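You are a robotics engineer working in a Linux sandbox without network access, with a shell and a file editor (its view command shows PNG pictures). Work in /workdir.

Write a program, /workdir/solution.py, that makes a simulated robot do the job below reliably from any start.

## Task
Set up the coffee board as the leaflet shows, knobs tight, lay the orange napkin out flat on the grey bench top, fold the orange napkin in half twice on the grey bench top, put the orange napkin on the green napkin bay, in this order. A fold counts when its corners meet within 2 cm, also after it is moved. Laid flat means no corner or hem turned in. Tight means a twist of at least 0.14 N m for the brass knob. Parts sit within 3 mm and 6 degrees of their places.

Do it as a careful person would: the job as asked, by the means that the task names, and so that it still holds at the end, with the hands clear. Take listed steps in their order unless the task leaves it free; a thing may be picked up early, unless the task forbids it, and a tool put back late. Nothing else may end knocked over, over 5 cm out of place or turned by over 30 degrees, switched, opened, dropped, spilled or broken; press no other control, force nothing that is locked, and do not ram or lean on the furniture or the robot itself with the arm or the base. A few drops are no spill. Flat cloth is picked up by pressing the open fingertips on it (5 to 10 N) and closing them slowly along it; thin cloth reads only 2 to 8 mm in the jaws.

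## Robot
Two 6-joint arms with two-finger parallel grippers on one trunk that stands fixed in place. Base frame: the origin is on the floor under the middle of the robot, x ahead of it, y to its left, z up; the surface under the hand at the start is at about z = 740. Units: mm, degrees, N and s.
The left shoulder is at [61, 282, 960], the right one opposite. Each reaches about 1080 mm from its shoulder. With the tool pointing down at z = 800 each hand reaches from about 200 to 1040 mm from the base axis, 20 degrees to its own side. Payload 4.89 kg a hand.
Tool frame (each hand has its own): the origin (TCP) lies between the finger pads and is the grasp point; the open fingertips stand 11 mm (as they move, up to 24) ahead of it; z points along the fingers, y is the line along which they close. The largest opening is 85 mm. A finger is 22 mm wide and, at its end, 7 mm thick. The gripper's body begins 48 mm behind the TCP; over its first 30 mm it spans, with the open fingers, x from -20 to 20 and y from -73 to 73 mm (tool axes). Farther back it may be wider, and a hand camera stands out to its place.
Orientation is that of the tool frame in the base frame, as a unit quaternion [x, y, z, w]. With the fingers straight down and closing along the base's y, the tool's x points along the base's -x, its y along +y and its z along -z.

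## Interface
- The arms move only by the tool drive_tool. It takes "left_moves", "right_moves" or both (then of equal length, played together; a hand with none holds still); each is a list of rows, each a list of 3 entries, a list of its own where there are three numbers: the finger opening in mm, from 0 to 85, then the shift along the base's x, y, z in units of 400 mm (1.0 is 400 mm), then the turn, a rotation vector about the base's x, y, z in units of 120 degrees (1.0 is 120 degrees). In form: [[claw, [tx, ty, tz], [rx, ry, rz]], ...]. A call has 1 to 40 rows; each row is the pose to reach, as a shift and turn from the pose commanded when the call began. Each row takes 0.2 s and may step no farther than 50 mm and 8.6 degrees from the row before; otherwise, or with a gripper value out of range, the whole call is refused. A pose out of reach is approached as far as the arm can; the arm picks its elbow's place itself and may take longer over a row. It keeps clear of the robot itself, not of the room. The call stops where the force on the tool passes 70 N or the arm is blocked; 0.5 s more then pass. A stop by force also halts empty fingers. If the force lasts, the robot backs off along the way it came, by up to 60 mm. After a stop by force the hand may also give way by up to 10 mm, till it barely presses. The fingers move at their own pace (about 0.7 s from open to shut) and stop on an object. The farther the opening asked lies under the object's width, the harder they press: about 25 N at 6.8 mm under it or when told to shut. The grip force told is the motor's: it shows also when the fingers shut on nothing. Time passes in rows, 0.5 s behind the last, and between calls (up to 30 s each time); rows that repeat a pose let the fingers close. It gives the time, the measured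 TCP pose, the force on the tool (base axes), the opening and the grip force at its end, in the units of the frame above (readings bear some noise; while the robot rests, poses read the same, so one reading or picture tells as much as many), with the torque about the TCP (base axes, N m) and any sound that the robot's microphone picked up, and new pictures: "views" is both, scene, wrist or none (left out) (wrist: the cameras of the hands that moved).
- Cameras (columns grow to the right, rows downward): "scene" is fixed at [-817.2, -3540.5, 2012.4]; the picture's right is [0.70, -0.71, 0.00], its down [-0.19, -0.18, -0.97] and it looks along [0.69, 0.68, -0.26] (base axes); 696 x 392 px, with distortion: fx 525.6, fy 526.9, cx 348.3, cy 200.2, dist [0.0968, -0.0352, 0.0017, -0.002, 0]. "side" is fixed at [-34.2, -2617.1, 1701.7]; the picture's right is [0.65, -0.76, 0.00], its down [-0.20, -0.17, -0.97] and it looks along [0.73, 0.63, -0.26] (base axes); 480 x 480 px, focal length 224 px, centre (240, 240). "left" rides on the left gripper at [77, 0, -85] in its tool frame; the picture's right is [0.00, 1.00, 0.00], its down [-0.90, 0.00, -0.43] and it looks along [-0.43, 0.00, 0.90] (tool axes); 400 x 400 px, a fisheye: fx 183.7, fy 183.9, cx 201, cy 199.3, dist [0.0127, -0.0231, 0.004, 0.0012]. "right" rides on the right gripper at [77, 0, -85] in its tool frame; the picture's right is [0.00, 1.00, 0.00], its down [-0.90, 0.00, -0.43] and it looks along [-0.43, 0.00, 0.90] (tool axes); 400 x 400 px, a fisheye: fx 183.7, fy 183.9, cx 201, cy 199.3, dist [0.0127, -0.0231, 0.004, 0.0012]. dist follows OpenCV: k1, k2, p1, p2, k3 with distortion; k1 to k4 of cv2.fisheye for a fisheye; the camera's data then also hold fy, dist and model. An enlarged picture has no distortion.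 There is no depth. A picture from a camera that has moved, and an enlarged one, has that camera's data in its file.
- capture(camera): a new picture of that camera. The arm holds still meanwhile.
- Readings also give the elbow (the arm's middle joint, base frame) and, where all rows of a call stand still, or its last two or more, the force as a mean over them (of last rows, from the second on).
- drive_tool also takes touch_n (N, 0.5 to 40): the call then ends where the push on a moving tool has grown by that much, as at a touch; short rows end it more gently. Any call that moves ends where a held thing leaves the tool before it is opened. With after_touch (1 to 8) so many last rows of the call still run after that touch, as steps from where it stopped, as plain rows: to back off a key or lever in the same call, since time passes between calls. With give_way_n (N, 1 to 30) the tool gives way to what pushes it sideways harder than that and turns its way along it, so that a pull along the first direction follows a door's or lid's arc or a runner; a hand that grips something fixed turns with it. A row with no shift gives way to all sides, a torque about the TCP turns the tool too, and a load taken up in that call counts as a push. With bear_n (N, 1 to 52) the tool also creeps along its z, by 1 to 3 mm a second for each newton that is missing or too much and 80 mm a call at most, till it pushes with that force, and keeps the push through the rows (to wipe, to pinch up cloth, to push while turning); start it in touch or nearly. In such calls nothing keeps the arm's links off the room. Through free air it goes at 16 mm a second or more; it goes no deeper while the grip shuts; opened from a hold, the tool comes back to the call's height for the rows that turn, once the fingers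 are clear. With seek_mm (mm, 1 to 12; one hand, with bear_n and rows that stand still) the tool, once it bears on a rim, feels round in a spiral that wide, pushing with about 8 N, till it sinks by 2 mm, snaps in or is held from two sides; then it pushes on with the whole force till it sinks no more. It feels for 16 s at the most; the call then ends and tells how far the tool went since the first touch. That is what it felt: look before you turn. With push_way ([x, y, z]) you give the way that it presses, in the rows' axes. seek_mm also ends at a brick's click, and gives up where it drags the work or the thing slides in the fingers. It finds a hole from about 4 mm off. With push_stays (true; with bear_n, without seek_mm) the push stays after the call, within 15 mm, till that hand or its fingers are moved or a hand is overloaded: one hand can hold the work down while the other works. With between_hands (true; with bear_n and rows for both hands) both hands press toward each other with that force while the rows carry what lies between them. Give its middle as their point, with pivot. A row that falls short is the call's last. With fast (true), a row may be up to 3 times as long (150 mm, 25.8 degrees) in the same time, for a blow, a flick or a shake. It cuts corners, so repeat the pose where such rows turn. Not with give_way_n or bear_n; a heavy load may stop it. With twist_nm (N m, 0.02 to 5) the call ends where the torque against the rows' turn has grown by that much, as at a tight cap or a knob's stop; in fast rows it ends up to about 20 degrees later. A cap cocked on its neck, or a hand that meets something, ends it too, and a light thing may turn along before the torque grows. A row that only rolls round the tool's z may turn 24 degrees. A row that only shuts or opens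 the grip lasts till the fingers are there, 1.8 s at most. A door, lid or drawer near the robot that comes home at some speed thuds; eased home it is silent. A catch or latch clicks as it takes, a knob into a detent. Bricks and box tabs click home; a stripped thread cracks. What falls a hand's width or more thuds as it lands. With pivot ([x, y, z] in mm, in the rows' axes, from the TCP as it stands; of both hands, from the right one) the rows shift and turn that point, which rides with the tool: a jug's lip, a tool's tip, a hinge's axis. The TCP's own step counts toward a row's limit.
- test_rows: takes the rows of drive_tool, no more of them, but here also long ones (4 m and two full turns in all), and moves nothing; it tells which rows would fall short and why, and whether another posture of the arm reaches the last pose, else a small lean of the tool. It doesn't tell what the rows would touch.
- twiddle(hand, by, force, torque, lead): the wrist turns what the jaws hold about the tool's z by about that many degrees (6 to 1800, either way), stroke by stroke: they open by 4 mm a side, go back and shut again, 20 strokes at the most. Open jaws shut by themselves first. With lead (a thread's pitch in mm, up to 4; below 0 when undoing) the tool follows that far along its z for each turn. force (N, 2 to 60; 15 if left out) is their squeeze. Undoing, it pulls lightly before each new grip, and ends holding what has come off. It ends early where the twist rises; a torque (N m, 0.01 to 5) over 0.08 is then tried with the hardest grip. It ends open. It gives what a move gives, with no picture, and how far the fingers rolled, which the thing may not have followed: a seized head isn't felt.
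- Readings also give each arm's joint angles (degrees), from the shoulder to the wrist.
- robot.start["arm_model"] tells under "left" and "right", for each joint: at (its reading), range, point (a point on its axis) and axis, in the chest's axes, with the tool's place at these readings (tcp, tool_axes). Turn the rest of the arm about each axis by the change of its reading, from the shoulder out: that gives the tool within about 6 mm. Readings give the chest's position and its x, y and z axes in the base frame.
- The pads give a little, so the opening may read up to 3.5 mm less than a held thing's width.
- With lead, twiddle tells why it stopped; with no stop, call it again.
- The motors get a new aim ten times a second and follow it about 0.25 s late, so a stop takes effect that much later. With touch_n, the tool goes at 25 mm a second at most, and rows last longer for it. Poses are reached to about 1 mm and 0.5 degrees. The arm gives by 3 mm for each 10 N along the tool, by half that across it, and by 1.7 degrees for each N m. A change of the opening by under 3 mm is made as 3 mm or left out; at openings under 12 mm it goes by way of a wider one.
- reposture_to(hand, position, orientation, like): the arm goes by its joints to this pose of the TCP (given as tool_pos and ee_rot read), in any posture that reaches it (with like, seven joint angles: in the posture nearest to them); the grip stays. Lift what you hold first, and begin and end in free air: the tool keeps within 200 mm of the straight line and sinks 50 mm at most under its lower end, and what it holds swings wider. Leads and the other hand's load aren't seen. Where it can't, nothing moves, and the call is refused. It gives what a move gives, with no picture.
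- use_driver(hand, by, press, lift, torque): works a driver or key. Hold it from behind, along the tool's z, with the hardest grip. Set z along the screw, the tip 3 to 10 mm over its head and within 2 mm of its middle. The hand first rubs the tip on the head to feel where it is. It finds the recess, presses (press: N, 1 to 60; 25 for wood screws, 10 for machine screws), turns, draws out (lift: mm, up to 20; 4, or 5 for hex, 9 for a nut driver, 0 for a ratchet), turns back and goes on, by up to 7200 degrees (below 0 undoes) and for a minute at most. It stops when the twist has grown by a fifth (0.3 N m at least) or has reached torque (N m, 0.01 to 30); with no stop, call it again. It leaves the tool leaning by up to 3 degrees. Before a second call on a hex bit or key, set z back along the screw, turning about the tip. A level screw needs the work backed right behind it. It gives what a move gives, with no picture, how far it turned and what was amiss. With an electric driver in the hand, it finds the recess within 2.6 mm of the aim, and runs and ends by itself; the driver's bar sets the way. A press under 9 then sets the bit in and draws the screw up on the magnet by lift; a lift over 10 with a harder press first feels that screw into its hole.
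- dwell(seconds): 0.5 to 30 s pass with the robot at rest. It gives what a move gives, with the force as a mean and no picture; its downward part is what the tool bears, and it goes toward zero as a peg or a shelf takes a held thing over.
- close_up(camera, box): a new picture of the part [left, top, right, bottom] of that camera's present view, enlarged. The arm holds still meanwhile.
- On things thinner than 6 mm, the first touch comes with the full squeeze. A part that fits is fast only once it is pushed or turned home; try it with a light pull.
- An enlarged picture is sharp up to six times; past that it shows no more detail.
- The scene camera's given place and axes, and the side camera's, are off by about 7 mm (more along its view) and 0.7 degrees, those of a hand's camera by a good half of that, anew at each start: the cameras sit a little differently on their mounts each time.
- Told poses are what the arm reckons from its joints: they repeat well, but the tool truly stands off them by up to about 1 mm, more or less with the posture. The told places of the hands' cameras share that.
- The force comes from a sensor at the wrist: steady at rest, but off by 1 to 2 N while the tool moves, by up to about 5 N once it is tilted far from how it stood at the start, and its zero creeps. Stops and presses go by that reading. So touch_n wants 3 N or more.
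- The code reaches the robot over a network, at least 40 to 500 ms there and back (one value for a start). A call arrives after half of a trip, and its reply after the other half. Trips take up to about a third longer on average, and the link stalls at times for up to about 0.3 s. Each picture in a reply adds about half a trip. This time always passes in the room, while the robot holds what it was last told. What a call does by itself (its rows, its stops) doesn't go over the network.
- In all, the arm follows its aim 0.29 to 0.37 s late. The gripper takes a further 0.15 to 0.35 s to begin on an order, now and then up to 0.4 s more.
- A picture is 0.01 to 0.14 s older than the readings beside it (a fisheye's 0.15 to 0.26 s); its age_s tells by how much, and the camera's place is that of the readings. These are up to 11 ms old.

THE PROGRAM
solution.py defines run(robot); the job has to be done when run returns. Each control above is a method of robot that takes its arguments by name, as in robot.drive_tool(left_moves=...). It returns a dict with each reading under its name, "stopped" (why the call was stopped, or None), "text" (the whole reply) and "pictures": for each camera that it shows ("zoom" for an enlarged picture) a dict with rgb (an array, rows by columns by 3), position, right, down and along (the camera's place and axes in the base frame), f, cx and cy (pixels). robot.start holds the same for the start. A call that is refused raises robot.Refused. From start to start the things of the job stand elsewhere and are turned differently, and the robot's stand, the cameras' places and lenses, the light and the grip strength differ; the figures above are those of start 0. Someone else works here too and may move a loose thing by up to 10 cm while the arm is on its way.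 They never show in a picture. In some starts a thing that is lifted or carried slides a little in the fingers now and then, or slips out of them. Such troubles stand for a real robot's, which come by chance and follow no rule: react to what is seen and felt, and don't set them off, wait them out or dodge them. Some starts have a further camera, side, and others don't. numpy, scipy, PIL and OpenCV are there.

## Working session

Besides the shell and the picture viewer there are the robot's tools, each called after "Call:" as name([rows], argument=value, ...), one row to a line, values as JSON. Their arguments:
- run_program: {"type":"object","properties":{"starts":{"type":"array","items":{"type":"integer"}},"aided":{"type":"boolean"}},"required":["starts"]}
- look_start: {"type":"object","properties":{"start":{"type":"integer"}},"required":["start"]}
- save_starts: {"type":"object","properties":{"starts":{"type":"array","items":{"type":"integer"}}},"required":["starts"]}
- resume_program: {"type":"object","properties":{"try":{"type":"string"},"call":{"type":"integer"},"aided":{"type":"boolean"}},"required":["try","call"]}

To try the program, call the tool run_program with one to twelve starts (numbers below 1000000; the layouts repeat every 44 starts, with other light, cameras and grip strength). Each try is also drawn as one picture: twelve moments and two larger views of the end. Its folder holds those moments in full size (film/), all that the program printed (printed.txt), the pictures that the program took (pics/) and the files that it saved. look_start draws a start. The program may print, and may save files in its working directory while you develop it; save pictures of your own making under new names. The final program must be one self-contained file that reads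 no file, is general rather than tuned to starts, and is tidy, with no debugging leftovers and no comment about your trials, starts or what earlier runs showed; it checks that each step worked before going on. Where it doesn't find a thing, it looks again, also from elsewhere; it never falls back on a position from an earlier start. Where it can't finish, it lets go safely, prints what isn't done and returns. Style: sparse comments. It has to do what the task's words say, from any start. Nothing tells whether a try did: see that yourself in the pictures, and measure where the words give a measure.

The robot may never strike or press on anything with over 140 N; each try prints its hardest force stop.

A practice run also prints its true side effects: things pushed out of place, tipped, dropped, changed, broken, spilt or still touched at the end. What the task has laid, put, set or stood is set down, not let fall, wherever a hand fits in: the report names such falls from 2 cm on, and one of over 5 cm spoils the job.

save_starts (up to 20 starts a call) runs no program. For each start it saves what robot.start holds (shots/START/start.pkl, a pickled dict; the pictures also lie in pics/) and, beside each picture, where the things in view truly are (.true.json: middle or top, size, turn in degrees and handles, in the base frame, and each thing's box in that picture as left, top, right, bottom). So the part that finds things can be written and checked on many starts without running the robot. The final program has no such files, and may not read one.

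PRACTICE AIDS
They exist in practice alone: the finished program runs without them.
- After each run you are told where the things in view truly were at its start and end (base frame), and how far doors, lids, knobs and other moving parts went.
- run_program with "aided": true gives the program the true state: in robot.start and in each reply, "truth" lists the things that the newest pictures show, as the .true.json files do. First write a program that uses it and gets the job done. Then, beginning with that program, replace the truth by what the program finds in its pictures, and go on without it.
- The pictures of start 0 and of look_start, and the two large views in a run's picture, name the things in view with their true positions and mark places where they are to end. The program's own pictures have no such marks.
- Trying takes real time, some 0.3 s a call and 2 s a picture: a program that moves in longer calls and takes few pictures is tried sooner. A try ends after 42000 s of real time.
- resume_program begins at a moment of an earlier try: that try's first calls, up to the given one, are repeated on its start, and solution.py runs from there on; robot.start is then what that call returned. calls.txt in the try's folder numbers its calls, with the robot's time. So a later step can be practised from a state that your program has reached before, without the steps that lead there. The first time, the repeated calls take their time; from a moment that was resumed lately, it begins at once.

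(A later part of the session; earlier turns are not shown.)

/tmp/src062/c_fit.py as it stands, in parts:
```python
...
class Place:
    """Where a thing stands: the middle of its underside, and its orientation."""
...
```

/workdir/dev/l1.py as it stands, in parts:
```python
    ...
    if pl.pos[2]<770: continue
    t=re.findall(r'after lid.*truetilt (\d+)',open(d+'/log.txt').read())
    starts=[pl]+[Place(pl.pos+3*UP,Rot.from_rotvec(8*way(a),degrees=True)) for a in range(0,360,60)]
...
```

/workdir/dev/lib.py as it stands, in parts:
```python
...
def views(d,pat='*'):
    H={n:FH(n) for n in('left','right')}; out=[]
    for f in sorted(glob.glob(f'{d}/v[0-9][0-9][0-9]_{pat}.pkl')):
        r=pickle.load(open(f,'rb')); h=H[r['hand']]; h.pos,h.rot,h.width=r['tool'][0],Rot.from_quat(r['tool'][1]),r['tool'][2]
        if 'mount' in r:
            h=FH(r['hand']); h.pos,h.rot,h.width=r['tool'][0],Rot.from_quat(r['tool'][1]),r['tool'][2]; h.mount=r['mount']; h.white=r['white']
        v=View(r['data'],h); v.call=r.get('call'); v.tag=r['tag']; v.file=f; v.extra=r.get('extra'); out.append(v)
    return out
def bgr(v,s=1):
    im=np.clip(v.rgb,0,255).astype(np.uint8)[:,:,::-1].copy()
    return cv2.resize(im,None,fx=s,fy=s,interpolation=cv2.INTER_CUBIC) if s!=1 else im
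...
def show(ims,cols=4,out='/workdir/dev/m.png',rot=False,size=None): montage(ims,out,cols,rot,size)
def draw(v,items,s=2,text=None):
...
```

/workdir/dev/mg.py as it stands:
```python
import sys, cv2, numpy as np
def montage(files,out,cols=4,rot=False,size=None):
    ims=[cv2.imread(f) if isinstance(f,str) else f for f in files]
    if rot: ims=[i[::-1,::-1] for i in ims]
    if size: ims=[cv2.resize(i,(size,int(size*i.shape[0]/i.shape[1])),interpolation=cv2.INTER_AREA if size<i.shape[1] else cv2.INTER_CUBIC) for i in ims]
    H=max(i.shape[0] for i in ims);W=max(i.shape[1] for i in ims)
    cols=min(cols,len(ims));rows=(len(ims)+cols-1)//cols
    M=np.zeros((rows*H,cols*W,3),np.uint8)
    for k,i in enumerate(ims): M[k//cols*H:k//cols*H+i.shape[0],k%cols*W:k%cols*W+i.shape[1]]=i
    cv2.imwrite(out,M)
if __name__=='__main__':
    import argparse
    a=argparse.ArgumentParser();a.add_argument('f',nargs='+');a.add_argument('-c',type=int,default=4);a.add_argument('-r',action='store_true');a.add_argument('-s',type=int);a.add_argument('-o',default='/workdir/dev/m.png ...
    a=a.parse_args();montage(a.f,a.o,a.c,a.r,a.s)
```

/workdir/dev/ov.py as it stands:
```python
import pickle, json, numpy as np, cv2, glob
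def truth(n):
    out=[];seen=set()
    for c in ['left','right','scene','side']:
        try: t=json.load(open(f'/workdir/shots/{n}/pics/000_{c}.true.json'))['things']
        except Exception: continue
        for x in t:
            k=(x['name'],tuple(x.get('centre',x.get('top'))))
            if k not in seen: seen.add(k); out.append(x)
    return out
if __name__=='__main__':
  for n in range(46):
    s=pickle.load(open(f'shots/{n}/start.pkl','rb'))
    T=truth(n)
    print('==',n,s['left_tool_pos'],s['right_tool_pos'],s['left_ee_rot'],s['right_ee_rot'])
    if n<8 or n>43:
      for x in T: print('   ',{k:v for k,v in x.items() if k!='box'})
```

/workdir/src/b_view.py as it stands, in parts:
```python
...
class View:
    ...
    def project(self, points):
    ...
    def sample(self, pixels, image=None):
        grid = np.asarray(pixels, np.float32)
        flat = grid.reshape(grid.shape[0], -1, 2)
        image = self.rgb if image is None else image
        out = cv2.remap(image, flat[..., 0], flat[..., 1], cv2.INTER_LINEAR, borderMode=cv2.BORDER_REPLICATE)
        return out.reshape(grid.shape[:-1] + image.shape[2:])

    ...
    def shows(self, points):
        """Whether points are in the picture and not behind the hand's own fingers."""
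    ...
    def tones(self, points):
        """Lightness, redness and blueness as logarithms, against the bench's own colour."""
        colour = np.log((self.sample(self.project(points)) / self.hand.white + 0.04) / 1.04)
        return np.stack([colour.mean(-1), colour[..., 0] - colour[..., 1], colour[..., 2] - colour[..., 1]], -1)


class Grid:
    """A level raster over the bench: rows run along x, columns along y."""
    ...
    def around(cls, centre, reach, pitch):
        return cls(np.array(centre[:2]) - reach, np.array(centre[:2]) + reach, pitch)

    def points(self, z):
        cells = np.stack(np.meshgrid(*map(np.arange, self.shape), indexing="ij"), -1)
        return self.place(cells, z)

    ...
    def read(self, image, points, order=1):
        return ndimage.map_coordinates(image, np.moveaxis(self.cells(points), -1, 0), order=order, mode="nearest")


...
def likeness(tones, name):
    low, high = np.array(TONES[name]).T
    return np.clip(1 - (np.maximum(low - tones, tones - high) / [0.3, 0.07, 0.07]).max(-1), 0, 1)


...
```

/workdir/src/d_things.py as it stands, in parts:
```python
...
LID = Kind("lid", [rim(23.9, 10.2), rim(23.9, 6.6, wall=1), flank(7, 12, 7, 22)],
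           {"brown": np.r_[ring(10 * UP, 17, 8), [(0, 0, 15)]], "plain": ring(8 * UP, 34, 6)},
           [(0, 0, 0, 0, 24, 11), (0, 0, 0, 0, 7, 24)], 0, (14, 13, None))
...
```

```bash
cd /workdir && cat dev/lib.py dev/naph.py dev/full.py dev/devhead.py; ls runs | tail -15; nproc
```

```text
import sys,glob,pickle,json,os
exec(''.join(open(f).read() for f in sorted(glob.glob('/workdir/src/*.py'))))
def trace(*a): pass
def keep(*a): pass
def versus(*a): return ''
def log(*a): print(*a)
np.set_printoptions(precision=2,suppress=True,linewidth=200)
class FH:
    def __init__(s,name): s.name=name; s.white=None; s.mount=np.zeros(6); s.side=1 if name=='left' else -1
def views(d,pat='*'):
    H={n:FH(n) for n in('left','right')}; out=[]
    for f in sorted(glob.glob(f'{d}/v[0-9][0-9][0-9]_{pat}.pkl')):
        r=pickle.load(open(f,'rb')); h=H[r['hand']]; h.pos,h.rot,h.width=r['tool'][0],Rot.from_quat(r['tool'][1]),r['tool'][2]
        if 'mount' in r:
            h=FH(r['hand']); h.pos,h.rot,h.width=r['tool'][0],Rot.from_quat(r['tool'][1]),r['tool'][2]; h.mount=r['mount']; h.white=r['white']
        v=View(r['data'],h); v.call=r.get('call'); v.tag=r['tag']; v.file=f; v.extra=r.get('extra'); out.append(v)
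    return out
def bgr(v,s=1):
    im=np.clip(v.rgb,0,255).astype(np.uint8)[:,:,::-1].copy()
    return cv2.resize(im,None,fx=s,fy=s,interpolation=cv2.INTER_CUBIC) if s!=1 else im
sys.path.insert(0,'/workdir/dev')
from mg import montage
def show(ims,cols=4,out='/workdir/dev/m.png',rot=False,size=None): montage(ims,out,cols,rot,size)
def draw(v,items,s=2,text=None):
    im=bgr(v,s)
    for model,place in items:
        pairs=place.world(outline(model,place,v)); 
        if not len(pairs): continue
        px=v.project(pairs[:,0]); _,_,w,near=match(v,pairs,0.6)
        for p,ok in zip(px,(w>.3)&near):
            cv2.circle(im,tuple(np.round(((p+.5)*s-.5)*8).astype(int)),int(9+2*s),(0,255,0) if ok else (255,0,255),-1,cv2.LINE_AA,3)
    if text: cv2.putText(im,text,(3,18),0,.55,(255,255,255),3); cv2.putText(im,text,(3,18),0,.55,(0,0,0),1)
    return im
def measure(build,g0,items,slack,reaches=(1.5,1,.7,.5,.5),mount=False,gs=2.0):
    """joint fit of shape parameters; items: list of [place, views]"""
    keys=list(g0); g=np.array([g0[k] for k in keys],float); free=np.flatnonzero(slack)
    for reach in reaches:
        hands=list({id(v.hand):v.hand for _,vs in items for v in vs}.values()) if mount else []
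        n=len(g)+len(items)*len(free)+6*len(hands)
        H=np.zeros((n,n)); b=np.zeros(n); rows=[]
        M=build(**dict(zip(keys,g))); Ms=[build(**dict(zip(keys,g+1e-3*np.eye(len(g))[k]))) for k in range(len(g))]
        for i,(pl,vs) in enumerate(items):
            for v in vs:
                v.mounted(v.hand.mount); e=outline(M,pl,v); q,a,w,_=match(v,pl.world(e),reach)
                f=lambda pl,e:((v.project(pl.world(e[:,0]))-q)*a).sum(1)
                r=f(pl,e); J=np.zeros((len(r),n))
                for k,m in enumerate(Ms):
                    e2=outline(m,pl,v)
                    if len(e2)==len(e): J[:,k]=(f(pl,e2)-r)/1e-3
                for j,k in enumerate(free):
                    d=np.eye(6)[k]*.01; J[:,len(g)+i*len(free)+j]=(f(Place(pl.pos+d[:3],Rot.from_rotvec(d[3:],degrees=True)*pl.rot),e)-r)/.01
                if mount:
                    o=len(g)+len(items)*len(free)+6*[id(h) for h in hands].index(id(v.hand))
                    for k in range(6): v.mounted(v.hand.mount+np.eye(6)[k]*.01); J[:,o+k]=(f(pl,e)-r)/.01
                    v.mounted(v.hand.mount)
                rows.append((J,r,w,np.full(len(r),max(.5,.3*reach*v.focal[0]/norm(pl.pos-v.eye)))))
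        J,r,w,wd=[np.concatenate(x) for x in zip(*rows)]; st=np.zeros(n)
        pri=np.r_[np.full(len(g),gs),np.tile(np.array(slack)[free],len(items)),np.tile([3,3,3,.5,.5,.5],len(hands))]**-2.0
        for _ in range(6):
            W=w/(1+((r+J@st)/wd)**2)/(4*wd**2); st=-np.linalg.solve(J.T@(J*W[:,None])+np.diag(pri),J.T@(W*r))
        g+=st[:len(g)]
        for i,it in enumerate(items):
            d=np.zeros(6); d[free]=st[len(g)+i*len(free):len(g)+(i+1)*len(free)]; it[0]=Place(it[0].pos+d[:3],Rot.from_rotvec(d[3:],degrees=True)*it[0].rot)
        for j,h in enumerate(hands): o=len(g)+len(items)*len(free)+6*j; h.mount=h.mount+st[o:o+6]
    for _,vs in items:
        for v in vs: v.mounted(v.hand.mount)
    return dict(zip(keys,np.round(g,2).tolist()))
from ov import truth
def startviews(n):
    s=pickle.load(open(f'/workdir/shots/{n}/start.pkl','rb')); out=[]
    for k in('left','right'):
        h=FH(k); h.pos,h.rot,h.width=np.array(s[k+'_tool_pos']),Rot.from_quat(s[k+'_ee_rot']),85.
        out.append(View(s['pictures'][k],h))
    return out

KINDS={k.name.replace(' ','_'):k for k in COUNTS}
def checks(d,pat='*',sel=None,cols=6,size=320):
    ims=[]
    for v in views(d,pat):
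        k=KINDS.get(v.tag.replace('held_',''))
        if k is None or v.extra is None: continue
        pl=Place(v.extra[0],Rot.from_quat(v.extra[1])); s,c=support(k.edges,pl,v),colouring(k,pl,v)
        if sel and not sel(v,s,c): continue
        ims.append(draw(v,[(k.edges,pl)],1,f'{os.path.basename(v.file)[1:4]} {v.tag} {s:.2f} {c:.2f}'))
    return ims
# ---- napkin dev helpers
_S=[0]
def _nap(scene):
    t=true(scene.bot,'orange napkin')
    return (np.array(t[0]['own_corners'],float),t[0]) if t else (None,None)
def _fmt(A): return str(np.round(A).astype(int).tolist()).replace(' ','')
def sketch(scene,sheet,tag,marks=()):
    C,t=_nap(scene); v=sheet.views[-1]; r=max(110,sheet.size.max()/2+50) if tag!='far' else 200; g=Grid.around(sheet.place.pos,r,r/150)
    im=v.sample(v.project(g.points(sheet.level)))[:301,:301][::-1,::-1,::-1].astype(np.uint8).copy()
    px=lambda p:tuple(int(x) for x in 300-g.cells(p)[::-1])
    for p in sheet.outline[::3]: cv2.circle(im,px(p),0,(0,255,255),-1)
    for k,a in zip(*sheet.tips()): cv2.putText(im,str(int(a)),px(sheet.outline[k]),0,.4,(0,0,0))
    for p in marks: cv2.circle(im,px(p),5,(0,255,0),2)
    txt=f'{tag} sh {sheet.share:.2f} size {_fmt(sheet.size)} yaw {sheet.place.yaw:.0f} at {_fmt(sheet.place.pos[:2])} sq {_fmt(sheet.squareness())}'
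    if C is not None:
        for i,p in enumerate(C):
            q=px(v.lift(v.project(p),sheet.level)); cv2.circle(im,q,2,(255,0,0),-1); cv2.putText(im,f'{i}:{int(p[2]-740)}',(q[0]-8,q[1]+13),0,.4,(255,0,0))
        txt+=f" | open {t['lies_open']} "+_state(C,t)
    _S[0]+=1
    if tag not in('round','far'): log(f's{_S[0]} t{int(scene.bot.now["time"])} c{_N[0]}',txt)
    cv2.putText(im,f"{_S[0]} {tag} {t['lies_open'] if t else round(sheet.share,2)}",(2,16),0,.55,(0,0,0),2); cv2.imwrite(f's{_S[0]:02d}_{tag.split()[0]}.png',im)
    if tag not in('round','lined'):
        for w in sheet.views: keep('sheet_'+tag.split()[0],w,C)
def _state(C,t):
    d=norm(C[:,None]-C)
    if d.max()<70: return f'SPREAD {d.max():.0f} xy {norm((C[:,None]-C)[...,:2]).max():.0f} '+_fmt(C-at(C.mean(0),740))+_fmt(C.mean(0)[:2])+f" top {t['top_z']-740:.0f}"
    s=norm(C-np.roll(C,-1,0))
    for k in (0,1):
        if max(s[k],s[k+2])<70: return 'PAIRS '+' '.join(_fmt((lambda a,b:a-b if a[2]>b[2] else b-a)(C[i],C[(i+1)%4]))+f'={s[i]:.0f}' for i in sorted((k,k+2),key=lambda i:-C[i,1]))+f" top {t['top_z']-740:.0f}"
    return f'sides {_fmt(s)} diag {d[0,2]:.0f} {d[1,3]:.0f} z {_fmt(C[:,2]-740)}'
def held(scene,tag):
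    C,t=_nap(scene)
    if C is None: return
    hs=[h for h in scene.bot.hands if h.claw==0 and h.width>.7]
    rel=[_fmt(frame(*h.turn[:2]).inv().apply(C[norm(C-h.pos).argmin()]-h.pos)-tip(0)*UP)+f'#{norm(C-h.pos).argmin()}' for h in hs]
    log('  ',tag,f'c{_N[0]}',*rel,[h.width for h in hs],_state(C,t))
def judge(scene,tag,corners):
    C,t=_nap(scene)
    if C is not None: log('  ',tag,'x',_fmt(corners[:,0]-scene.front-4),'true-est',*[_fmt(C[norm(C-c)<max(25,norm(C-c).min()+.1)]-c) for c in corners])
class Capped(Exception): pass
_CAP=[1e9]; _trace0=trace
def trace(bot,name,args,reply):
    _trace0(bot,name,args,reply)
    if bot.now['time']>_CAP[0]: log('CAPPED'); raise Capped()
def board_done(sc):
    b=sc.bot; log('BOARD DONE',b.now['time'],f'c{_N[0]}'); _CAP[0]=b.now['time']+_NAPCAP
    log('STATE',repr(dict(things=[(t.kind.name,t.place.pos.round(2).tolist(),round(float(t.place.yaw),2)) for t in sc.things],fronts=[float(sc.front)],hands=[(h.mount.round(3).tolist(),h.white.tolist()) for h in b.hands])))
_NAPCAP=1500
def corner_views(scene,sheet):
    h=scene.bot.left; C,t=_nap(scene); out=way(135+sheet.place.yaw); c=at(sheet.outline[(sheet.outline@out).argmax()]-12*out,BENCH+14)
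    keep('corner_top',close_up(h,ring(c,45)),C)
    for tag,yaw,off in(('in',135,-55),('out',-45,45)):
        travel(scene,h,at(c+off*out,BENCH+62),(yaw,0),85); keep('corner_'+tag,close_up(h,ring(c,42)),C)
import traceback
_run=run
def run(robot):
    _CAP[0]=1700
    try: _run(robot)
    except Exception as e: log('CRASH',traceback.format_exc()[-900:] if not isinstance(e,Capped) else 'capped')
# ---- dev only
import time as _time, pickle as _pickle
_T0=[None]
def log(*a):
    with open('log.txt','a') as f:
        with np.printoptions(precision=2,suppress=True,linewidth=200): print(*[round(x,2) if isinstance(x,float) else x for x in a],file=f)
_N=[0]
def trace(bot,name,args,reply):
    _N[0]+=1
    if _T0[0] is None: _T0[0]=_time.time()
    hs=[h for h in bot.hands if h.name+'_moves' in args or args.get('hand')==h.name or args.get('camera')==h.name]
    o={k:v for k,v in args.items() if not k.endswith('_moves')}
    extra=[l for l in reply['text'].split('\n') if not l.startswith(('time','left_','right_','chest','left joints','right joints'))]
    with open('trace.txt','a') as f:
        print(_N[0],f"t={bot.now['time']} rt={_time.time()-_T0[0]:.0f}",name,o,*[f"{h.name} {h.pos.tolist()} w={h.width} F={h.force.tolist()}" for h in hs if name!='close_up'],'STOP:'+str(reply['stopped']) if reply.get('stopped') else '',extra if name!='close_up' else '',file=f)
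def true(bot,name):
    t=bot.now.get('truth'); 
    if t is None: return []
    t=t['things'] if isinstance(t,dict) else t
    return [x for x in t if x['name']==name]
# ---- end dev
_K=[0]
def keep(tag,v,extra=None):
    _K[0]+=1
    with open(f'v{_K[0]:03d}_{tag}.pkl','wb') as f:
        _pickle.dump(dict(tag=tag,hand=v.hand.name,data=dict(v.data),tool=(v.tool[0],v.tool[1].as_quat(),v.tool[2]),extra=extra,mount=v.hand.mount,white=v.hand.white,call=_N[0]),f)
_NM={'coffee board':'board','coffee dripper':'dripper','mesh filter':'filter','enamel mug':'mug','sugar pot':'sugar pot','milk pot':'milk pot','small water glass':'glass','sugar pot lid':'lid','stand bridge':'bridge','stand post':'post','brass knob':'knob','post holder':'post holder','leaflet':'leaflet'}
def versus(bot,name,place):
    t=bot.now.get('truth')
    if t is None: return ''
    t=t['things'] if isinstance(t,dict) else t
    c=[x for x in t if _NM.get(x['name'])==name and 'centre' in x]
    if not c: return 'no truth'
    x=min(c,key=lambda x:norm(np.array(x['centre'])-place.pos)); p=at(x['centre'],x['foot_top_z'][0])
    if name=='mug': p=p-10.5*way(x['yaw']-90)
    return f"[err {np.round(place.pos-p,1).tolist()} yaw {wrap(place.yaw-x['yaw'],90 if name=='post' else 180):.1f} truetilt {x['tilt']}]"
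062_start84
062_start85
062_start87
063_start73
063_start75
063_start78
063_start83
063_start87
063_start88
063_start89
063_start90
063_start91
063_start92
063_start93
063_start94
2
```

```bash
cd /workdir && cat src/a_core.py src/b_view.py
```

```text
"""Sets up the coffee board, then flattens, folds and stows the napkin, by wrist cameras and touch."""
import itertools
import re

import cv2
import numpy as np
from scipy import ndimage, optimize
from scipy.spatial.transform import Rotation as Rot

UP = np.array([0.0, 0.0, 1.0])
DOWN = Rot.from_quat([0, 1, 0, 0])
LENS = np.array([77.0, 0.0, -85.0])
BENCH = 740.0


class Trouble(Exception):
    """A step did not work, but may if it is tried again."""


class Lost(Exception):
    """The job cannot be finished."""


# ---------------------------------------------------------------- geometry

def norm(v):
    return np.linalg.norm(v, axis=-1)


def unit(v):
    v = np.asarray(v, float)
    return v / (norm(v)[..., None] + 1e-12)


def wrap(angle, period=360.0):
    return (angle + period / 2) % period - period / 2


def heading(v):
    return np.degrees(np.arctan2(v[1], v[0]))


def way(angle):
    a = np.radians(angle)
    return np.stack([np.cos(a), np.sin(a), np.zeros_like(a)], -1)


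def at(p, z):
    return np.array([p[0], p[1], z], float)


def spin(angle):
    return Rot.from_euler("z", angle, degrees=True)


def frame(yaw, tilt=0.0, roll=0.0):
    """Tool orientation: the camera faces yaw, and the fingers lean that way by tilt."""
    return spin(yaw) * Rot.from_euler("y", -tilt, degrees=True) * DOWN * spin(roll)


# ---------------------------------------------------------------- arms

def tip(opening):
    """How far the fingertips stand ahead of the TCP."""
    return np.sqrt(57.15 ** 2 - (opening / 2 - 5) ** 2) - 32.2


class Hand:
    def __init__(self, bot, name):
        self.bot, self.name = bot, name
        self.side = 1 if name == "left" else -1
        model = bot.now["arm_model"][name]
        point, axis = np.array(model["point"]), np.array(model["axis"])
        self.base = point[0] + np.array(bot.now["chest position"])
        flat = point - np.outer(point @ axis[1], axis[1])
        self.span = norm(flat[3] - flat[1]) + norm(flat[4] - flat[3])
        self.offset = abs((point[6] - point[0]) @ axis[1])
        self.link = abs((point[6] - point[5]) @ axis[5])
        self.length = abs((np.array(model["tcp"]) - point[5]) @ axis[6])
        self.turn = np.array([heading(self.rot.apply([-1, 0, 0])), 0.0, 0.0])
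        self.claw = 85.0
        self.mount, self.white = np.zeros(6), None

    @property
    def pos(self):
        return np.array(self.bot.now[self.name + "_tool_pos"], float)

    @property
    def rot(self):
        return Rot.from_quat(self.bot.now[self.name + "_ee_rot"])

    @property
    def width(self):
        return self.bot.now[self.name + "_gripper_width"]

    @property
    def force(self):
        return np.array(self.bot.now[self.name + "_contact_force"], float)

    @property
    def other(self):
        return self.bot.right if self.side > 0 else self.bot.left

    def posture(self, pos, rot):
        """Reach to spare (mm), last joint's angle, wrist's side bend and the first wrist joint's place."""
        x, _, z = rot.as_matrix().T
        wrist = pos - self.length * z - self.base
        swing = heading(wrist) + self.side * np.degrees(np.arcsin(min(1.0, self.offset / norm(wrist[:2]))))
        ahead, across = way(swing), way(swing + 90)
        link = unit(np.cross(z, across))
        joint = wrist - self.link * link
        stretch = np.hypot(joint @ ahead, joint[2])
        roll = np.degrees(np.arctan2(np.cross(-link, x) @ z, -link @ x))
        bend = np.degrees(np.arcsin(z @ across))
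        return min(self.span - stretch, stretch - 230), roll, bend, self.base + joint - (joint @ across) * across

    def reaches(self, pos, turn, spare=6.0):
        slack, roll, bend, _ = self.posture(np.asarray(pos, float), frame(*turn))
        return slack > spare and abs(roll) < 170 and abs(bend) < 62

    def unwound(self, start, turn0, pos, turn):
        """The yaw to turn to, counted the way round that the last joint allows."""
        best = None
        for extra in (0, 360, -360):
            goal = np.array([turn0[0] + wrap(turn[0] - turn0[0]) + extra, turn[1], turn[2]])
            rolls = [self.posture(start + (pos - start) * s, frame(*(turn0 + (goal - turn0) * s)))[1]
                     for s in np.linspace(0, 1, 9)]
            worst = np.abs(np.degrees(np.unwrap(np.radians(rolls)))).max()
            if best is None or worst < best[0] - 1:
                best = (worst, goal)
        return best[1]

    def plan(self, stops, step=48.0, rows=None):
        """Rows through the stops; a stop is (position, turn or None, opening or None)."""
        pos, turn, out = self.pos, self.turn.copy(), []
        lag = (self.rot * frame(*turn).inv()).as_rotvec()
        for k, stop in enumerate(stops):
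            goal, aim, claw = (list(stop) + [None, None])[:3]
            goal = pos if goal is None else np.asarray(goal, float)
            aim = turn if aim is None else self.unwound(pos, turn, goal, (list(aim) + [0.0, 0.0])[:3])
            self.claw = self.claw if claw is None else float(np.clip(claw, 0, 85))
            change = np.abs(aim - turn)
            upright = max(abs(aim[1]), abs(turn[1])) < 1e-6 and norm(goal - pos) < 1e-6 and not lag.any()
            angle = np.hypot(change[0] + change[2], change[1]) + np.degrees(norm(lag))
            n = int(max(1, np.ceil(norm(goal - pos) / step), np.ceil(angle / (22 if upright else 8.3))))
            n = rows[k] if rows else n
            for s in np.arange(1, n + 1) / n:
                out.append((self.claw, pos + (goal - pos) * s,
                            Rot.from_rotvec(lag * (1 - s)) * frame(*(turn + (aim - turn) * s))))
            pos, turn, lag = goal, aim, np.zeros(3)
        self.turn = turn
        return out

    def go(self, *stops, step=48.0, **options):
        return self.bot.drive({self: self.plan(stops, step)}, **options)

    def shift(self, by, rows=1, claw=None, **options):
        """A straight move counted from the commanded pose, for use in contact."""
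        self.claw = self.claw if claw is None else float(np.clip(claw, 0, 85))
        moves = [[self.claw, list(np.asarray(by, float) * k / rows / 400), [0, 0, 0]] for k in range(1, rows + 1)]
        return self.bot.call("drive_tool", **{self.name + "_moves": moves}, **options)

    def grip(self, claw):
        self.shift([0, 0, 0], 2, claw)
        return self.width


class Bot:
    def __init__(self, robot):
        self.robot, self.now = robot, dict(robot.start)
        self.left, self.right = Hand(self, "left"), Hand(self, "right")
        self.hands, self.deadline = (self.left, self.right), 9000.0

    def call(self, name, **arguments):
        if self.now["time"] > self.deadline:
            self.deadline = np.inf
            raise Lost("it takes too long")
        try:
            reply = getattr(self.robot, name)(**arguments)
        except self.robot.Refused as refusal:
            raise Trouble(f"the robot refused {name}: {refusal}") from refusal
        self.now.update(reply)
        trace(self, name, arguments, reply)  #dev
        return reply

    def drive(self, plans, **options):
        """Plays planned rows of one or both hands, in as few calls as the limits allow."""
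        base = {hand: (hand.pos, hand.rot) for hand in plans}
        total, first = max(len(rows) for rows in plans.values()), 0
        while True:
            moves, last = {hand: [] for hand in plans}, first
            while last < total and last - first < 40:
                rows = {hand: rows[min(last, len(rows) - 1)] for hand, rows in plans.items()}
                turns = {hand: (row[2] * base[hand][1].inv()).as_rotvec(degrees=True) for hand, row in rows.items()}
                if max(norm(t) for t in turns.values()) > 168:
                    break
                for hand, row in rows.items():
                    moves[hand].append([row[0], list((row[1] - base[hand][0]) / 400), list(turns[hand] / 120)])
                last += 1
            reply = self.call("drive_tool", **{hand.name + "_moves": rows for hand, rows in moves.items()}, **options)
            if last >= total or reply["stopped"]:
                return reply
            base = {hand: rows[min(last, len(rows)) - 1][1:] for hand, rows in plans.items()}
            first = last

    def together(self, left, right, step=48.0, **options):
        """Both hands pass their stops at the same moments."""
        counts = []
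        for k in range(1, len(left) + 1):
            lengths = []
            for hand, stops in zip(self.hands, (left, right)):
                kept = hand.turn, hand.claw
                before = len(hand.plan(stops[:k - 1], step))
                hand.turn, hand.claw = kept
                lengths.append(len(hand.plan(stops[:k], step)) - before)
                hand.turn, hand.claw = kept
            counts.append(max(lengths))
        return self.drive({self.left: self.left.plan(left, rows=counts),
                           self.right: self.right.plan(right, rows=counts)}, **options)


# ---------------------------------------------------------------- pictures

class View:
    """A hand camera's picture, with the camera's place corrected by the measured mount error."""

    def __init__(self, picture, hand):
        self.data, self.hand = picture, hand
        self.rgb = np.asarray(picture["rgb"], np.float32)
        self.told = np.column_stack([picture[k] for k in ("right", "down", "along")])
        self.focal = np.array([picture["f"], picture.get("fy", picture["f"])])
        self.middle = np.array([picture["cx"], picture["cy"]]) - 0.5
        self.lens = picture["dist"] if picture.get("model") == "fisheye" else None
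        self.tool = (hand.pos, hand.rot, hand.width)
        self.mounted(hand.mount)

    def mounted(self, mount):
        self.eye = np.asarray(self.data["position"], float) + self.told @ mount[:3]
        self.axes = self.told @ Rot.from_rotvec(mount[3:], degrees=True).as_matrix()

    def bulge(self, angle):
        return 1 + sum(k * angle ** (2 * i + 2) for i, k in enumerate(self.lens))

    def project(self, points):
        local = (np.asarray(points, float) - self.eye) @ self.axes
        if self.lens is None:
            flat = local[..., :2] / np.maximum(local[..., 2:], 1e-3)
        else:
            radius = norm(local[..., :2]) + 1e-9
            angle = np.minimum(np.arctan2(radius, local[..., 2]), 1.5)
            flat = local[..., :2] * (angle * self.bulge(angle) / radius)[..., None]
        return flat * self.focal + self.middle

    def rays(self, pixels):
        flat = (np.asarray(pixels, float) - self.middle) / self.focal
        depth = np.ones(flat.shape[:-1])
        if self.lens is not None:
            radius = angle = norm(flat) + 1e-9
            for _ in range(6):
                angle = radius / self.bulge(angle)
            flat, depth = flat * (np.sin(angle) / radius)[..., None], np.cos(angle)
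        return unit(np.concatenate([flat, depth[..., None]], -1) @ self.axes.T)

    def lift(self, pixels, z):
        rays = self.rays(pixels)
        return self.eye + rays * ((z - self.eye[2]) / np.minimum(rays[..., 2], -1e-3))[..., None]

    def sample(self, pixels, image=None):
        grid = np.asarray(pixels, np.float32)
        flat = grid.reshape(grid.shape[0], -1, 2)
        image = self.rgb if image is None else image
        out = cv2.remap(image, flat[..., 0], flat[..., 1], cv2.INTER_LINEAR, borderMode=cv2.BORDER_REPLICATE)
        return out.reshape(grid.shape[:-1] + image.shape[2:])

    def inside(self, pixels, margin=2):
        size = np.array(self.rgb.shape[1::-1])
        ok = ((pixels >= margin) & (pixels <= size - 1 - margin)).all(-1)
        return ok if self.lens is None else ok & (norm(pixels - self.middle) < 0.48 * size[0])

    def shows(self, points):
        """Whether points are in the picture and not behind the hand's own fingers."""
        pos, rot, opening = self.tool
        eye, local = (self.eye - pos) @ rot.as_matrix(), (points - pos) @ rot.as_matrix()
        seen = self.inside(self.project(points), 4)
        between = (np.abs(local) < (25, min(opening / 2 + 1, 9), 45)).all(-1)
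        for x in (12, 0, -12):
            cut = eye + (local - eye) * ((eye[0] - x) / np.maximum(eye[0] - local[..., 0], 1e-3))[..., None]
            out, back = np.abs(cut[..., 1]) - opening / 2, tip(opening) - cut[..., 2]
            finger = (back > -2) & (out > -1.5 - np.maximum(back - 38, 0)) & (out < np.clip(back, 15, 36))
            seen &= between | (local[..., 0] > x) | ~(finger | (cut[..., 2] < -40))
        return seen

    def tones(self, points):
        """Lightness, redness and blueness as logarithms, against the bench's own colour."""
        colour = np.log((self.sample(self.project(points)) / self.hand.white + 0.04) / 1.04)
        return np.stack([colour.mean(-1), colour[..., 0] - colour[..., 1], colour[..., 2] - colour[..., 1]], -1)


class Grid:
    """A level raster over the bench: rows run along x, columns along y."""

    def __init__(self, low, high, pitch):
        self.low, self.pitch = np.array(low[:2], float), pitch
        self.shape = tuple(np.ceil((np.array(high[:2]) - self.low) / pitch).astype(int) + 1)

    @classmethod
    def around(cls, centre, reach, pitch):
        return cls(np.array(centre[:2]) - reach, np.array(centre[:2]) + reach, pitch)

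    def points(self, z):
        cells = np.stack(np.meshgrid(*map(np.arange, self.shape), indexing="ij"), -1)
        return self.place(cells, z)

    def place(self, cells, z):
        xy = self.low + np.asarray(cells, float) * self.pitch
        return np.concatenate([xy, np.full(xy.shape[:-1] + (1,), z)], -1)

    def cells(self, points):
        return (np.asarray(points, float)[..., :2] - self.low) / self.pitch

    def read(self, image, points, order=1):
        return ndimage.map_coordinates(image, np.moveaxis(self.cells(points), -1, 0), order=order, mode="nearest")


TONES = {
    "wood": ((-1.3, 0.2), (0.05, 0.42), (-0.95, -0.28)),
    "green": ((-3.0, -0.7), (-0.9, -0.18), (-0.5, 0.0)),
    "brown": ((-3.0, -0.8), (0.28, 0.7), (-0.62, -0.15)),
    "brass": ((-2.6, 0.2), (0.0, 0.85), (-2.2, -0.66)),
    "gleam": ((-3.0, 0.4), (-0.02, 0.6), (-2.2, -0.35)),
    "red": ((-2.2, -0.2), (0.55, 1.8), (-0.42, 0.15)),
    "orange": ((-2.4, 0.3), (0.27, 1.3), (-1.1, -0.2)),
    "blue": ((-1.3, 0.0), (-0.7, -0.13), (0.04, 0.4)),
    "black": ((-3.3, -0.8), (-0.1, 0.22), (-0.2, 0.12)),
    "dark": ((-3.0, -0.45), (0.03, 0.7), (-0.62, 0.0)),
    "dim": ((-1.4, -0.35), (-0.1, 0.15), (-0.17, 0.08)),
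    "pale": ((-0.5, 0.4), (-0.08, 0.1), (-0.1, 0.12)),
    "grey": ((-3.0, 0.6), (-0.12, 0.13), (-0.2, 0.15)),
    "plain": ((-1.3, 0.4), (-0.1, 0.13), (-0.2, 0.12)),
    "light": ((-0.9, 0.4), (-0.1, 0.4), (-0.95, 0.12)),
}


def likeness(tones, name):
    low, high = np.array(TONES[name]).T
    return np.clip(1 - (np.maximum(low - tones, tones - high) / [0.3, 0.07, 0.07]).max(-1), 0, 1)


def balance(view):
    """Takes the bench's colour from a wide picture."""
    points = Grid((520, -300), (950, 700), 6).points(BENCH)
    colours = view.sample(view.project(points))[view.shows(points)]
    view.hand.white = np.median(colours[colours.min(1) >= np.percentile(colours.min(1), 45)], 0)


def picture(hand):
    return View(hand.bot.call("capture", camera=hand.name)["pictures"][hand.name], hand)


def close_up(hand, points):
    """An enlarged picture that takes in the given points."""
    start = hand.bot.robot.start
    first = start["pictures"][hand.name]
    carry = hand.rot * Rot.from_quat(start[hand.name + "_ee_rot"]).inv()
    data = dict(first, position=hand.pos + carry.apply(first["position"] - np.array(start[hand.name + "_tool_pos"])),
                **{k: carry.apply(first[k]) for k in ("right", "down", "along")})
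    wide = View(data, hand)
    pixels = wide.project(np.reshape(points, (-1, 3)))
    centre, half = (pixels.min(0) + pixels.max(0)) / 2, max(np.ptp(pixels, axis=0).max() / 2 + 2, 16)
    box = np.clip(np.r_[centre - half, centre + half], 0, wide.rgb.shape[0]).round().astype(int)
    if min(box[2:] - box[:2]) < 12:
        raise Trouble("the place to look at is out of the camera's view")
    return View(hand.bot.call("close_up", camera=hand.name, box=box.tolist())["pictures"]["zoom"], hand)


def dots(xs, ys, z):
    return [(x, y, z) for x in xs for y in ys]


def ring(centre, radius, count=12):
    return np.asarray(centre, float) + radius * way(np.arange(count) * 360.0 / count)
```

```bash
cd /workdir && grep -n "lid" runs/063_start88/log.txt | tail -20; ls runs/063_start88 | grep -i lid
```

```text
13:   check lid [558.44 483.65 740.  ] 0.0 0.82 0.89
172:route lid left [0. 0.] [-77.9   0. ]  [698.81 236.26 781.7 ] 0
173:   check lid [558.37 483.39 740.  ] 0.0 0.92 0.89
174: seen lid [558.37 483.39 740.  ] moved [-0.07 -0.27  0.  ] [err [-0.6, -0.6, 0.0] yaw 28.0 truetilt 0]
175: gripped lid 13.5 [0.73 0.01 0.59] [0.1 1.  0.1] 14.6
176: held lid 13.5 change [-0.17 -0.76 -0.87] [-1.75 -0.31 -0.01] 0.88 [err [0.2, -0.9, -0.7] yaw 28.1 truetilt 0]
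179: held lid 13.5 change [-0.31 -0.27 -0.03] [-0.28 -0.03 -0.  ] 0.83 [err [-0.6, 0.2, 0.5] yaw 28.1 truetilt 2]
180: down lid [-0.25  0.55  4.81] [-0.6 -0.2  0.7] [err [-0.6, 0.2, 0.5] yaw 28.1 truetilt 2]
181: held lid 13.5 change [-0.47  0.27 -0.17] [ 1.27  0.3  -0.  ] 0.91 [err [-0.6, 0.2, 1.1] yaw 27.5 truetilt 3]
182: down lid [0.03 0.34 5.44] [-0.6  1.1  0.9] [err [-0.6, 0.2, 1.1] yaw 27.5 truetilt 3]
183: held lid 13.5 change [-0.08 -2.24 -1.8 ] [-6.29 -1.35  0.02] 0.76 [err [-0.5, -2.4, -0.9] yaw 28.1 truetilt 3]
184: down lid [ 0.58 -2.77  3.39] [0.  0.7 1.3] [err [-0.5, -2.4, -0.9] yaw 28.1 truetilt 3]
185: held lid 13.5 change [-0.19 -2.3  -3.92] [-8.01 -1.75 -0.03] 0.82 [err [-0.5, -1.2, -0.8] yaw 28.1 truetilt 6]
186: down lid [ 0.16 -0.51  0.51] [0.4 0.5 0.3] [err [-0.5, -1.2, -0.8] yaw 28.1 truetilt 6]
187: in lid 0 (0, -1, 0)
189:   check lid [697.62 236.16 782.02] -93.0 0.95 0.0
190: after lid [-1.25  0.2   0.32] 0.01 [err [0.9, 1.0, 1.7] yaw 12.0 truetilt 9]
192:STATE {'things': [('board', [758.35, 265.28, 740.0], -92.9), ('leaflet', [890.29, -95.99, 740.0], -89.99), ('bridge', [802.04, 169.71, 858.0], -92.95), ('filter', [801.87, 170.07, 876.0], -92.93), ('mug', [801.84, 170.21, 748.0], -93.9), ('glass', [692.74, 109.81, 748.0], -92.93), ('lid', [697.62, 236.16, 782.02], -92.98), ('milk pot', [695.39, 171.68, 748.0], -92.85), ('sugar pot', [698.5, 236.29, 748.0], -93.08), ('post holder', [747.68, -238.72, 740.0], 81.57), ('dripper', [801.99, 169.67, 856.5], -92.92), ('knob', [804.18, 227.46, 868.0], -92.91), ('knob', [798.51, 113.13, 868.0], -92.93), ('post', [797.38, 112.12, 748.0], -93.32), ('post', [804.63, 227.37, 748.0], -93.16)], 'fronts': [470.5], 'hands': [([2.123, -4.397, 5.105, -0.474, 0.098, 0.982], [254.015625, 253.052734375, 246.146484375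]), ([-3.087, 3.262, 1.235, 0.121, -0.177, 0.126], [220.1240234375, 211.353515625, 181.109375])]}
v019_lid.pkl
v101_lid.pkl
v102_held_lid.pkl
v105_held_lid.pkl
v106_held_lid.pkl
v107_held_lid.pkl
v108_held_lid.pkl
v110_lid.pkl
```

```bash
cd /workdir && for d in runs/058_* runs/059_* runs/062_* runs/063_*; do echo "$d: $(grep -c 'down lid' $d/log.txt) downs; $(grep 'after lid' $d/log.txt | sed 's/.*truetilt//' | tr '\n' ' ') $(grep ' in lid' $d/log.txt | tr '\n' ' ')"; done; sed -n 176,179p runs/063_start88/log.txt
```

```text
runs/058_start13: 1 downs;  0]   in lid 0 (0, 0, 0) 
runs/058_start15: 1 downs;  0]   in lid 0 (0, 0, 0) 
runs/058_start16: 1 downs;  0]   in lid 0 (0, 0, 0) 
runs/058_start17: 2 downs;  3]   in lid 0 (-1, 0, 0) 
runs/058_start18: 1 downs;  0]   in lid 0 (0, 0, 0) 
runs/058_start19: 1 downs;  0]   in lid 0 (0, 0, 0) 
runs/058_start2: 1 downs;  0]   in lid 0 (0, 0, 0) 
runs/058_start20: 1 downs;  0]   in lid 0 (0, 0, 0) 
runs/058_start3: 1 downs;  0]   in lid 0 (0, 0, 0) 
runs/058_start7: 4 downs;  9]   in lid 1 (0, 0, 0) 
runs/058_start8: 0 downs;  
runs/058_start9: 3 downs;  0]   in lid 0 (1, 0, 0) 
runs/059_start22: 3 downs;  0]   in lid 0 (1, 0, 0) 
runs/059_start23: 1 downs;  0]   in lid 0 (0, 0, 0) 
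runs/059_start24: 1 downs;  0]   in lid 0 (0, 0, 0) 
runs/059_start25: 3 downs;  4]  4]  4]   in lid 0 (1, 0, 0) 
runs/059_start26: 0 downs;  
runs/059_start27: 1 downs;  0]   in lid 0 (0, 0, 0) 
runs/059_start30: 6 downs;  0]   in lid 0 (-1, -1, 0) 
runs/059_start32: 0 downs;  
runs/059_start38: 1 downs;  0]   in lid 0 (0, 0, 0) 
runs/059_start48: 2 downs;  0]   in lid 0 (-1, 0, 0) 
runs/059_start63: 0 downs;  
runs/059_start77: 1 downs;  0]   in lid 0 (0, 0, 0) 
runs/062_start26: 1 downs;  0]   in lid 0 (0, 0, 0) 
runs/062_start42: 8 downs;  0]   in lid 0 (1, -1, 0) 
runs/062_start72: 0 downs;  
runs/062_start73: 1 downs;  0]   in lid 0 (0, 0, 0) 
runs/062_start75: 1 downs;  0]   in lid 0 (0, 0, 0) 
runs/062_start78: 1 downs;  0]   in lid 0 (0, 0, 0) 
runs/062_start80: 1 downs;  0]   in lid 0 (0, 0, 0) 
runs/062_start81: 4 downs;  0]   in lid 1 (1, 0, 0) 
runs/062_start83: 0 downs;  
runs/062_start84: 1 downs;  0]   in lid 0 (0, 0, 0) 
runs/062_start85: 1 downs;  0]   in lid 0 (0, 0, 0) 
runs/062_start87: 1 downs;  0]   in lid 0 (0, 0, 0) 
runs/063_start73: 5 downs;  0]   in lid 0 (0, 1, 0) 
runs/063_start75: 0 downs;  
runs/063_start78: 18 downs;  0]   in lid 2 (-1, -1, 0) 
runs/063_start83: 0 downs;  
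runs/063_start87: 1 downs;  0]   in lid 0 (0, 0, 0) 
runs/063_start88: 4 downs;  9]   in lid 0 (0, -1, 0) 
runs/063_start89: 1 downs;  0]   in lid 0 (0, 0, 0) 
runs/063_start90: 1 downs;  0]   in lid 0 (0, 0, 0) 
runs/063_start91: 2 downs;  0]   in lid 1 (0, 0, 0) 
runs/063_start92: 4 downs;  0]   in lid 0 (0, -1, 0) 
runs/063_start93: 1 downs;  0]   in lid 0 (0, 0, 0) 
runs/063_start94: 1 downs;  0]   in lid 0 (0, 0, 0) 
 held lid 13.5 change [-0.17 -0.76 -0.87] [-1.75 -0.31 -0.01] 0.88 [err [0.2, -0.9, -0.7] yaw 28.1 truetilt 0]
 board [ 0.01 -0.31  0.35] -0.14 0.07 0.58
 guide [-0.13  0.51  0.  ] 0.74
 held lid 13.5 change [-0.31 -0.27 -0.03] [-0.28 -0.03 -0.  ] 0.83 [err [-0.6, 0.2, 0.5] yaw 28.1 truetilt 2]
```

```bash
cd /workdir && cat > dev/t30.py <<'E'
exec(open('/workdir/dev/lib.py').read())
ims=[]
for v in views('runs/063_start88','*lid')[2:]+views('runs/063_start92','*lid')[-2:]:
    pl=Place(v.extra[0],Rot.from_quat(v.extra[1]))
    ims.append(draw(v,[(LID.edges,pl)],1,os.path.basename(v.file)+f' {pl.lean:.1f}'))
show(ims,4,size=400)
E
python3 dev/t30.py
```

```text
(no output)
```

View /workdir/dev/m.png

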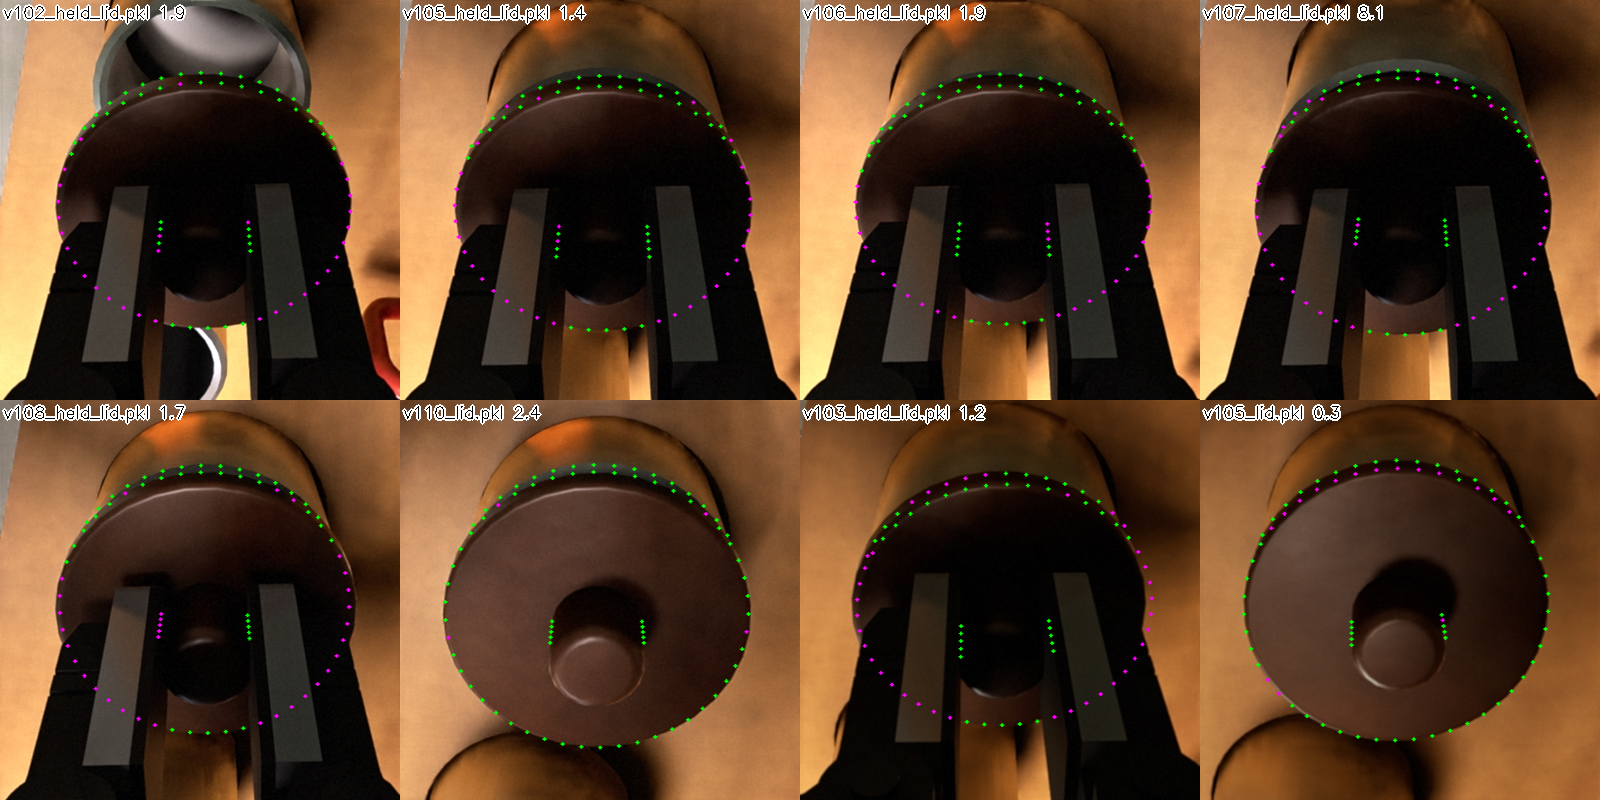

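```bash
cd /workdir && cat dev/ed.py dev/t22.py; grep -n "trouble\|refind\|stray\|poses\|found\|TROUBLE" runs/063_start75/log.txt | cut -c1-220 | head -30; ls runs/063_start75 | grep -i "strays"
```

```text
import os
def sub(f,a,b):
    f='/workdir/'+f if os.path.exists('/workdir/'+f) else '/workdir/src/'+f
    s=open(f).read(); assert s.count(a)==1,(f,a,s.count(a)); open(f,'w').write(s.replace(a,b))
exec(open('/workdir/dev/lib.py').read())
V=views('runs/062_start83','strays')
class B: pass
sc=Scene(B()); sc.fronts=[421.]
for k,p,y in [(BOARD,(708.6,427.6),-90.4),(LEAFLET,(844,154),-100.2),(BRIDGE,(798,21),72),(FILTER,(500,431),0),(MUG,(525,543),-96),(GLASS,(632.5,157),0),(DRIPPER,(535,326),0),(LID,(562,783),0),(SUGAR,(643,698),0),(MILK,(527,190),0),(HOLDER,(665,-93),75),(KNOB,(859,-236),0),(KNOB,(750,-138),0),(POST,(658,-120),75)]: sc.things.append(Thing(k,Place(at(p,740),y)))
sc.note_cloth(V[0]); print(len(sc.cloth))
for v,spot in zip(V,[(730,270),(590,70),(930,70)]):
    close_up=lambda *a:v
    print(strays(sc,v.hand,POST.fallen,at(spot,740)))
120: trouble a move was stopped: stopped in row 7 (left hand): the held thing left the tool; the commanded pose is now the measured one 13.2 [746.4  17.4 928.7] [{'name': 'brass knob', 'centre': [742.0, 354.0, 876.0], 's
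121:refind knob
126:   stray [776. 252. 765.]
127:   stray [623. 228. 765.]
128:   poses [776. 252. 765.] [(0.56, 1, -168), (0.63, 90, -39), (0.59, 1, -5)] flipped 0.4 colour 0.75
129:   poses [768. 265. 751.] [(0.45, 3, -135), (0.43, 91, 76), (0.39, 1, 48)] flipped 0.37 colour 0.7
130:   poses [623. 228. 765.] [(0.4, 15, -128), (0.61, 89, -2), (0.33, 8, -145)] flipped 0.5 colour 1.0
131:   poses [599. 256. 752.] [(0.19, 2, 120), (0.3, 89, -2), (0.26, 16, -146)] flipped 0.2 colour 1.0
133:   stray [780. 198. 765.]
134:   stray [714. 192. 765.]
135:   poses [780. 198. 765.] [(0.37, 4, 136), (0.67, 88, -2), (0.42, 8, -100)] flipped 0.65 colour 1.0
136:   poses [781. 206. 751.] [(0.38, 5, -137), (0.48, 93, 88), (0.4, 7, -119)] flipped 0.37 colour 0.94
137:   poses [714. 192. 765.] [(0.26, 0, 158), (0.64, 61, 88), (0.27, 154, 82)] flipped 0.51 colour 1.0
138:   poses [720. 204. 747.] [(0.23, 14, -152), (0.28, 80, 124), (0.22, 158, 70)] flipped 0.23 colour 0.83
140:   stray [608. -92. 755.]
141:   poses [608. -92. 755.] [(0.45, 19, -91), (0.72, 75, 134), (0.27, 3, 166)] flipped 0.63 colour 1.0
142:   poses [606. -90. 751.] [(0.32, 5, 114), (0.34, 84, -145), (0.29, 19, 20)] flipped 0.33 colour 0.78
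144:   stray [635. 392. 765.]
145:   stray [605. 362. 765.]
146:   poses [635. 392. 765.] [(0.32, 9, -124), (0.6, 98, -92), (0.38, 8, -151)] flipped 0.5 colour 1.0
147:   poses [630. 393. 759.] [(0.29, 6, 111), (0.33, 87, -2), (0.29, 13, 87)] flipped 0.25 colour 1.0
148:   poses [605. 362. 765.] [(0.33, 12, -123), (0.61, 87, -2), (0.26, 10, 141)] flipped 0.36 colour 1.0
149:   poses [603. 363. 757.] [(0.29, 3, -138), (0.33, 87, -2), (0.27, 4, -117)] flipped 0.2 colour 1.0
150:   stray [783. 350. 765.]
151:   stray [783. 266. 765.]
152:   poses [783. 350. 765.] [(0.34, 1, 90), (0.38, 93, 2), (0.4, 1, -40)] flipped 0.3 colour 0.9
153:   poses [783. 266. 765.] [(0.47, 15, 52), (0.58, 81, 177), (0.33, 5, 98)] flipped 0.5 colour 1.0
154:   poses [779. 264. 752.] [(0.37, 1, -105), (0.47, 68, 178), (0.29, 173, -177)] flipped 0.4 colour 0.82
156:   stray [788. 412. 765.]
157:   stray [788. 451. 765.]
v073_strays.pkl
v078_strays.pkl
v087_strays.pkl
v096_strays.pkl
v101_strays.pkl
v104_strays.pkl
v112_strays.pkl
v119_strays.pkl
v124_strays.pkl
```

```bash
cd /workdir && cat > dev/t30.py <<'E'
exec(open('/workdir/dev/lib.py').read())
ims=[]
for v in views('runs/063_start75','strays')[:4]:
    im=bgr(v); p=v.project(np.array([651,7,753.])); 
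    g=Grid.around((651,7),60,0.3); P=g.points(753); t=v.tones(P)
    print(v.shows(np.array([[651,7,753.]])), t[185:215,185:215].reshape(-1,3).mean(0), np.percentile(t[175:225,175:225].reshape(-1,3),[10,90],0))
    cv2.circle(im,tuple(p.astype(int)),22,(0,255,0),1); ims.append(im)
    ims.append(v.sample(v.project(P))[::-1,::-1,::-1].astype(np.uint8))
    ims.append(np.dstack([likeness(t,k)*255 for k in('gleam','brass','orange')])[::-1,::-1].astype(np.uint8))
show(ims[:9],3,size=330)
E
python3 dev/t30.py
```

```text
[ True] [-0.76  0.31 -0.75] [[-1.62  0.16 -1.37]
 [-0.3   0.68 -0.36]]
[ True] [-1.64  0.48 -0.98] [[-2.32  0.19 -1.15]
 [-0.35  0.79 -0.47]]
[False] [-0.44  0.49 -0.43] [[-1.82  0.23 -0.54]
 [-0.35  0.59 -0.19]]
[ True] [-0.39  0.18 -0.46] [[-1.64 -0.05 -1.34]
 [ 0.14  0.72 -0.05]]
```

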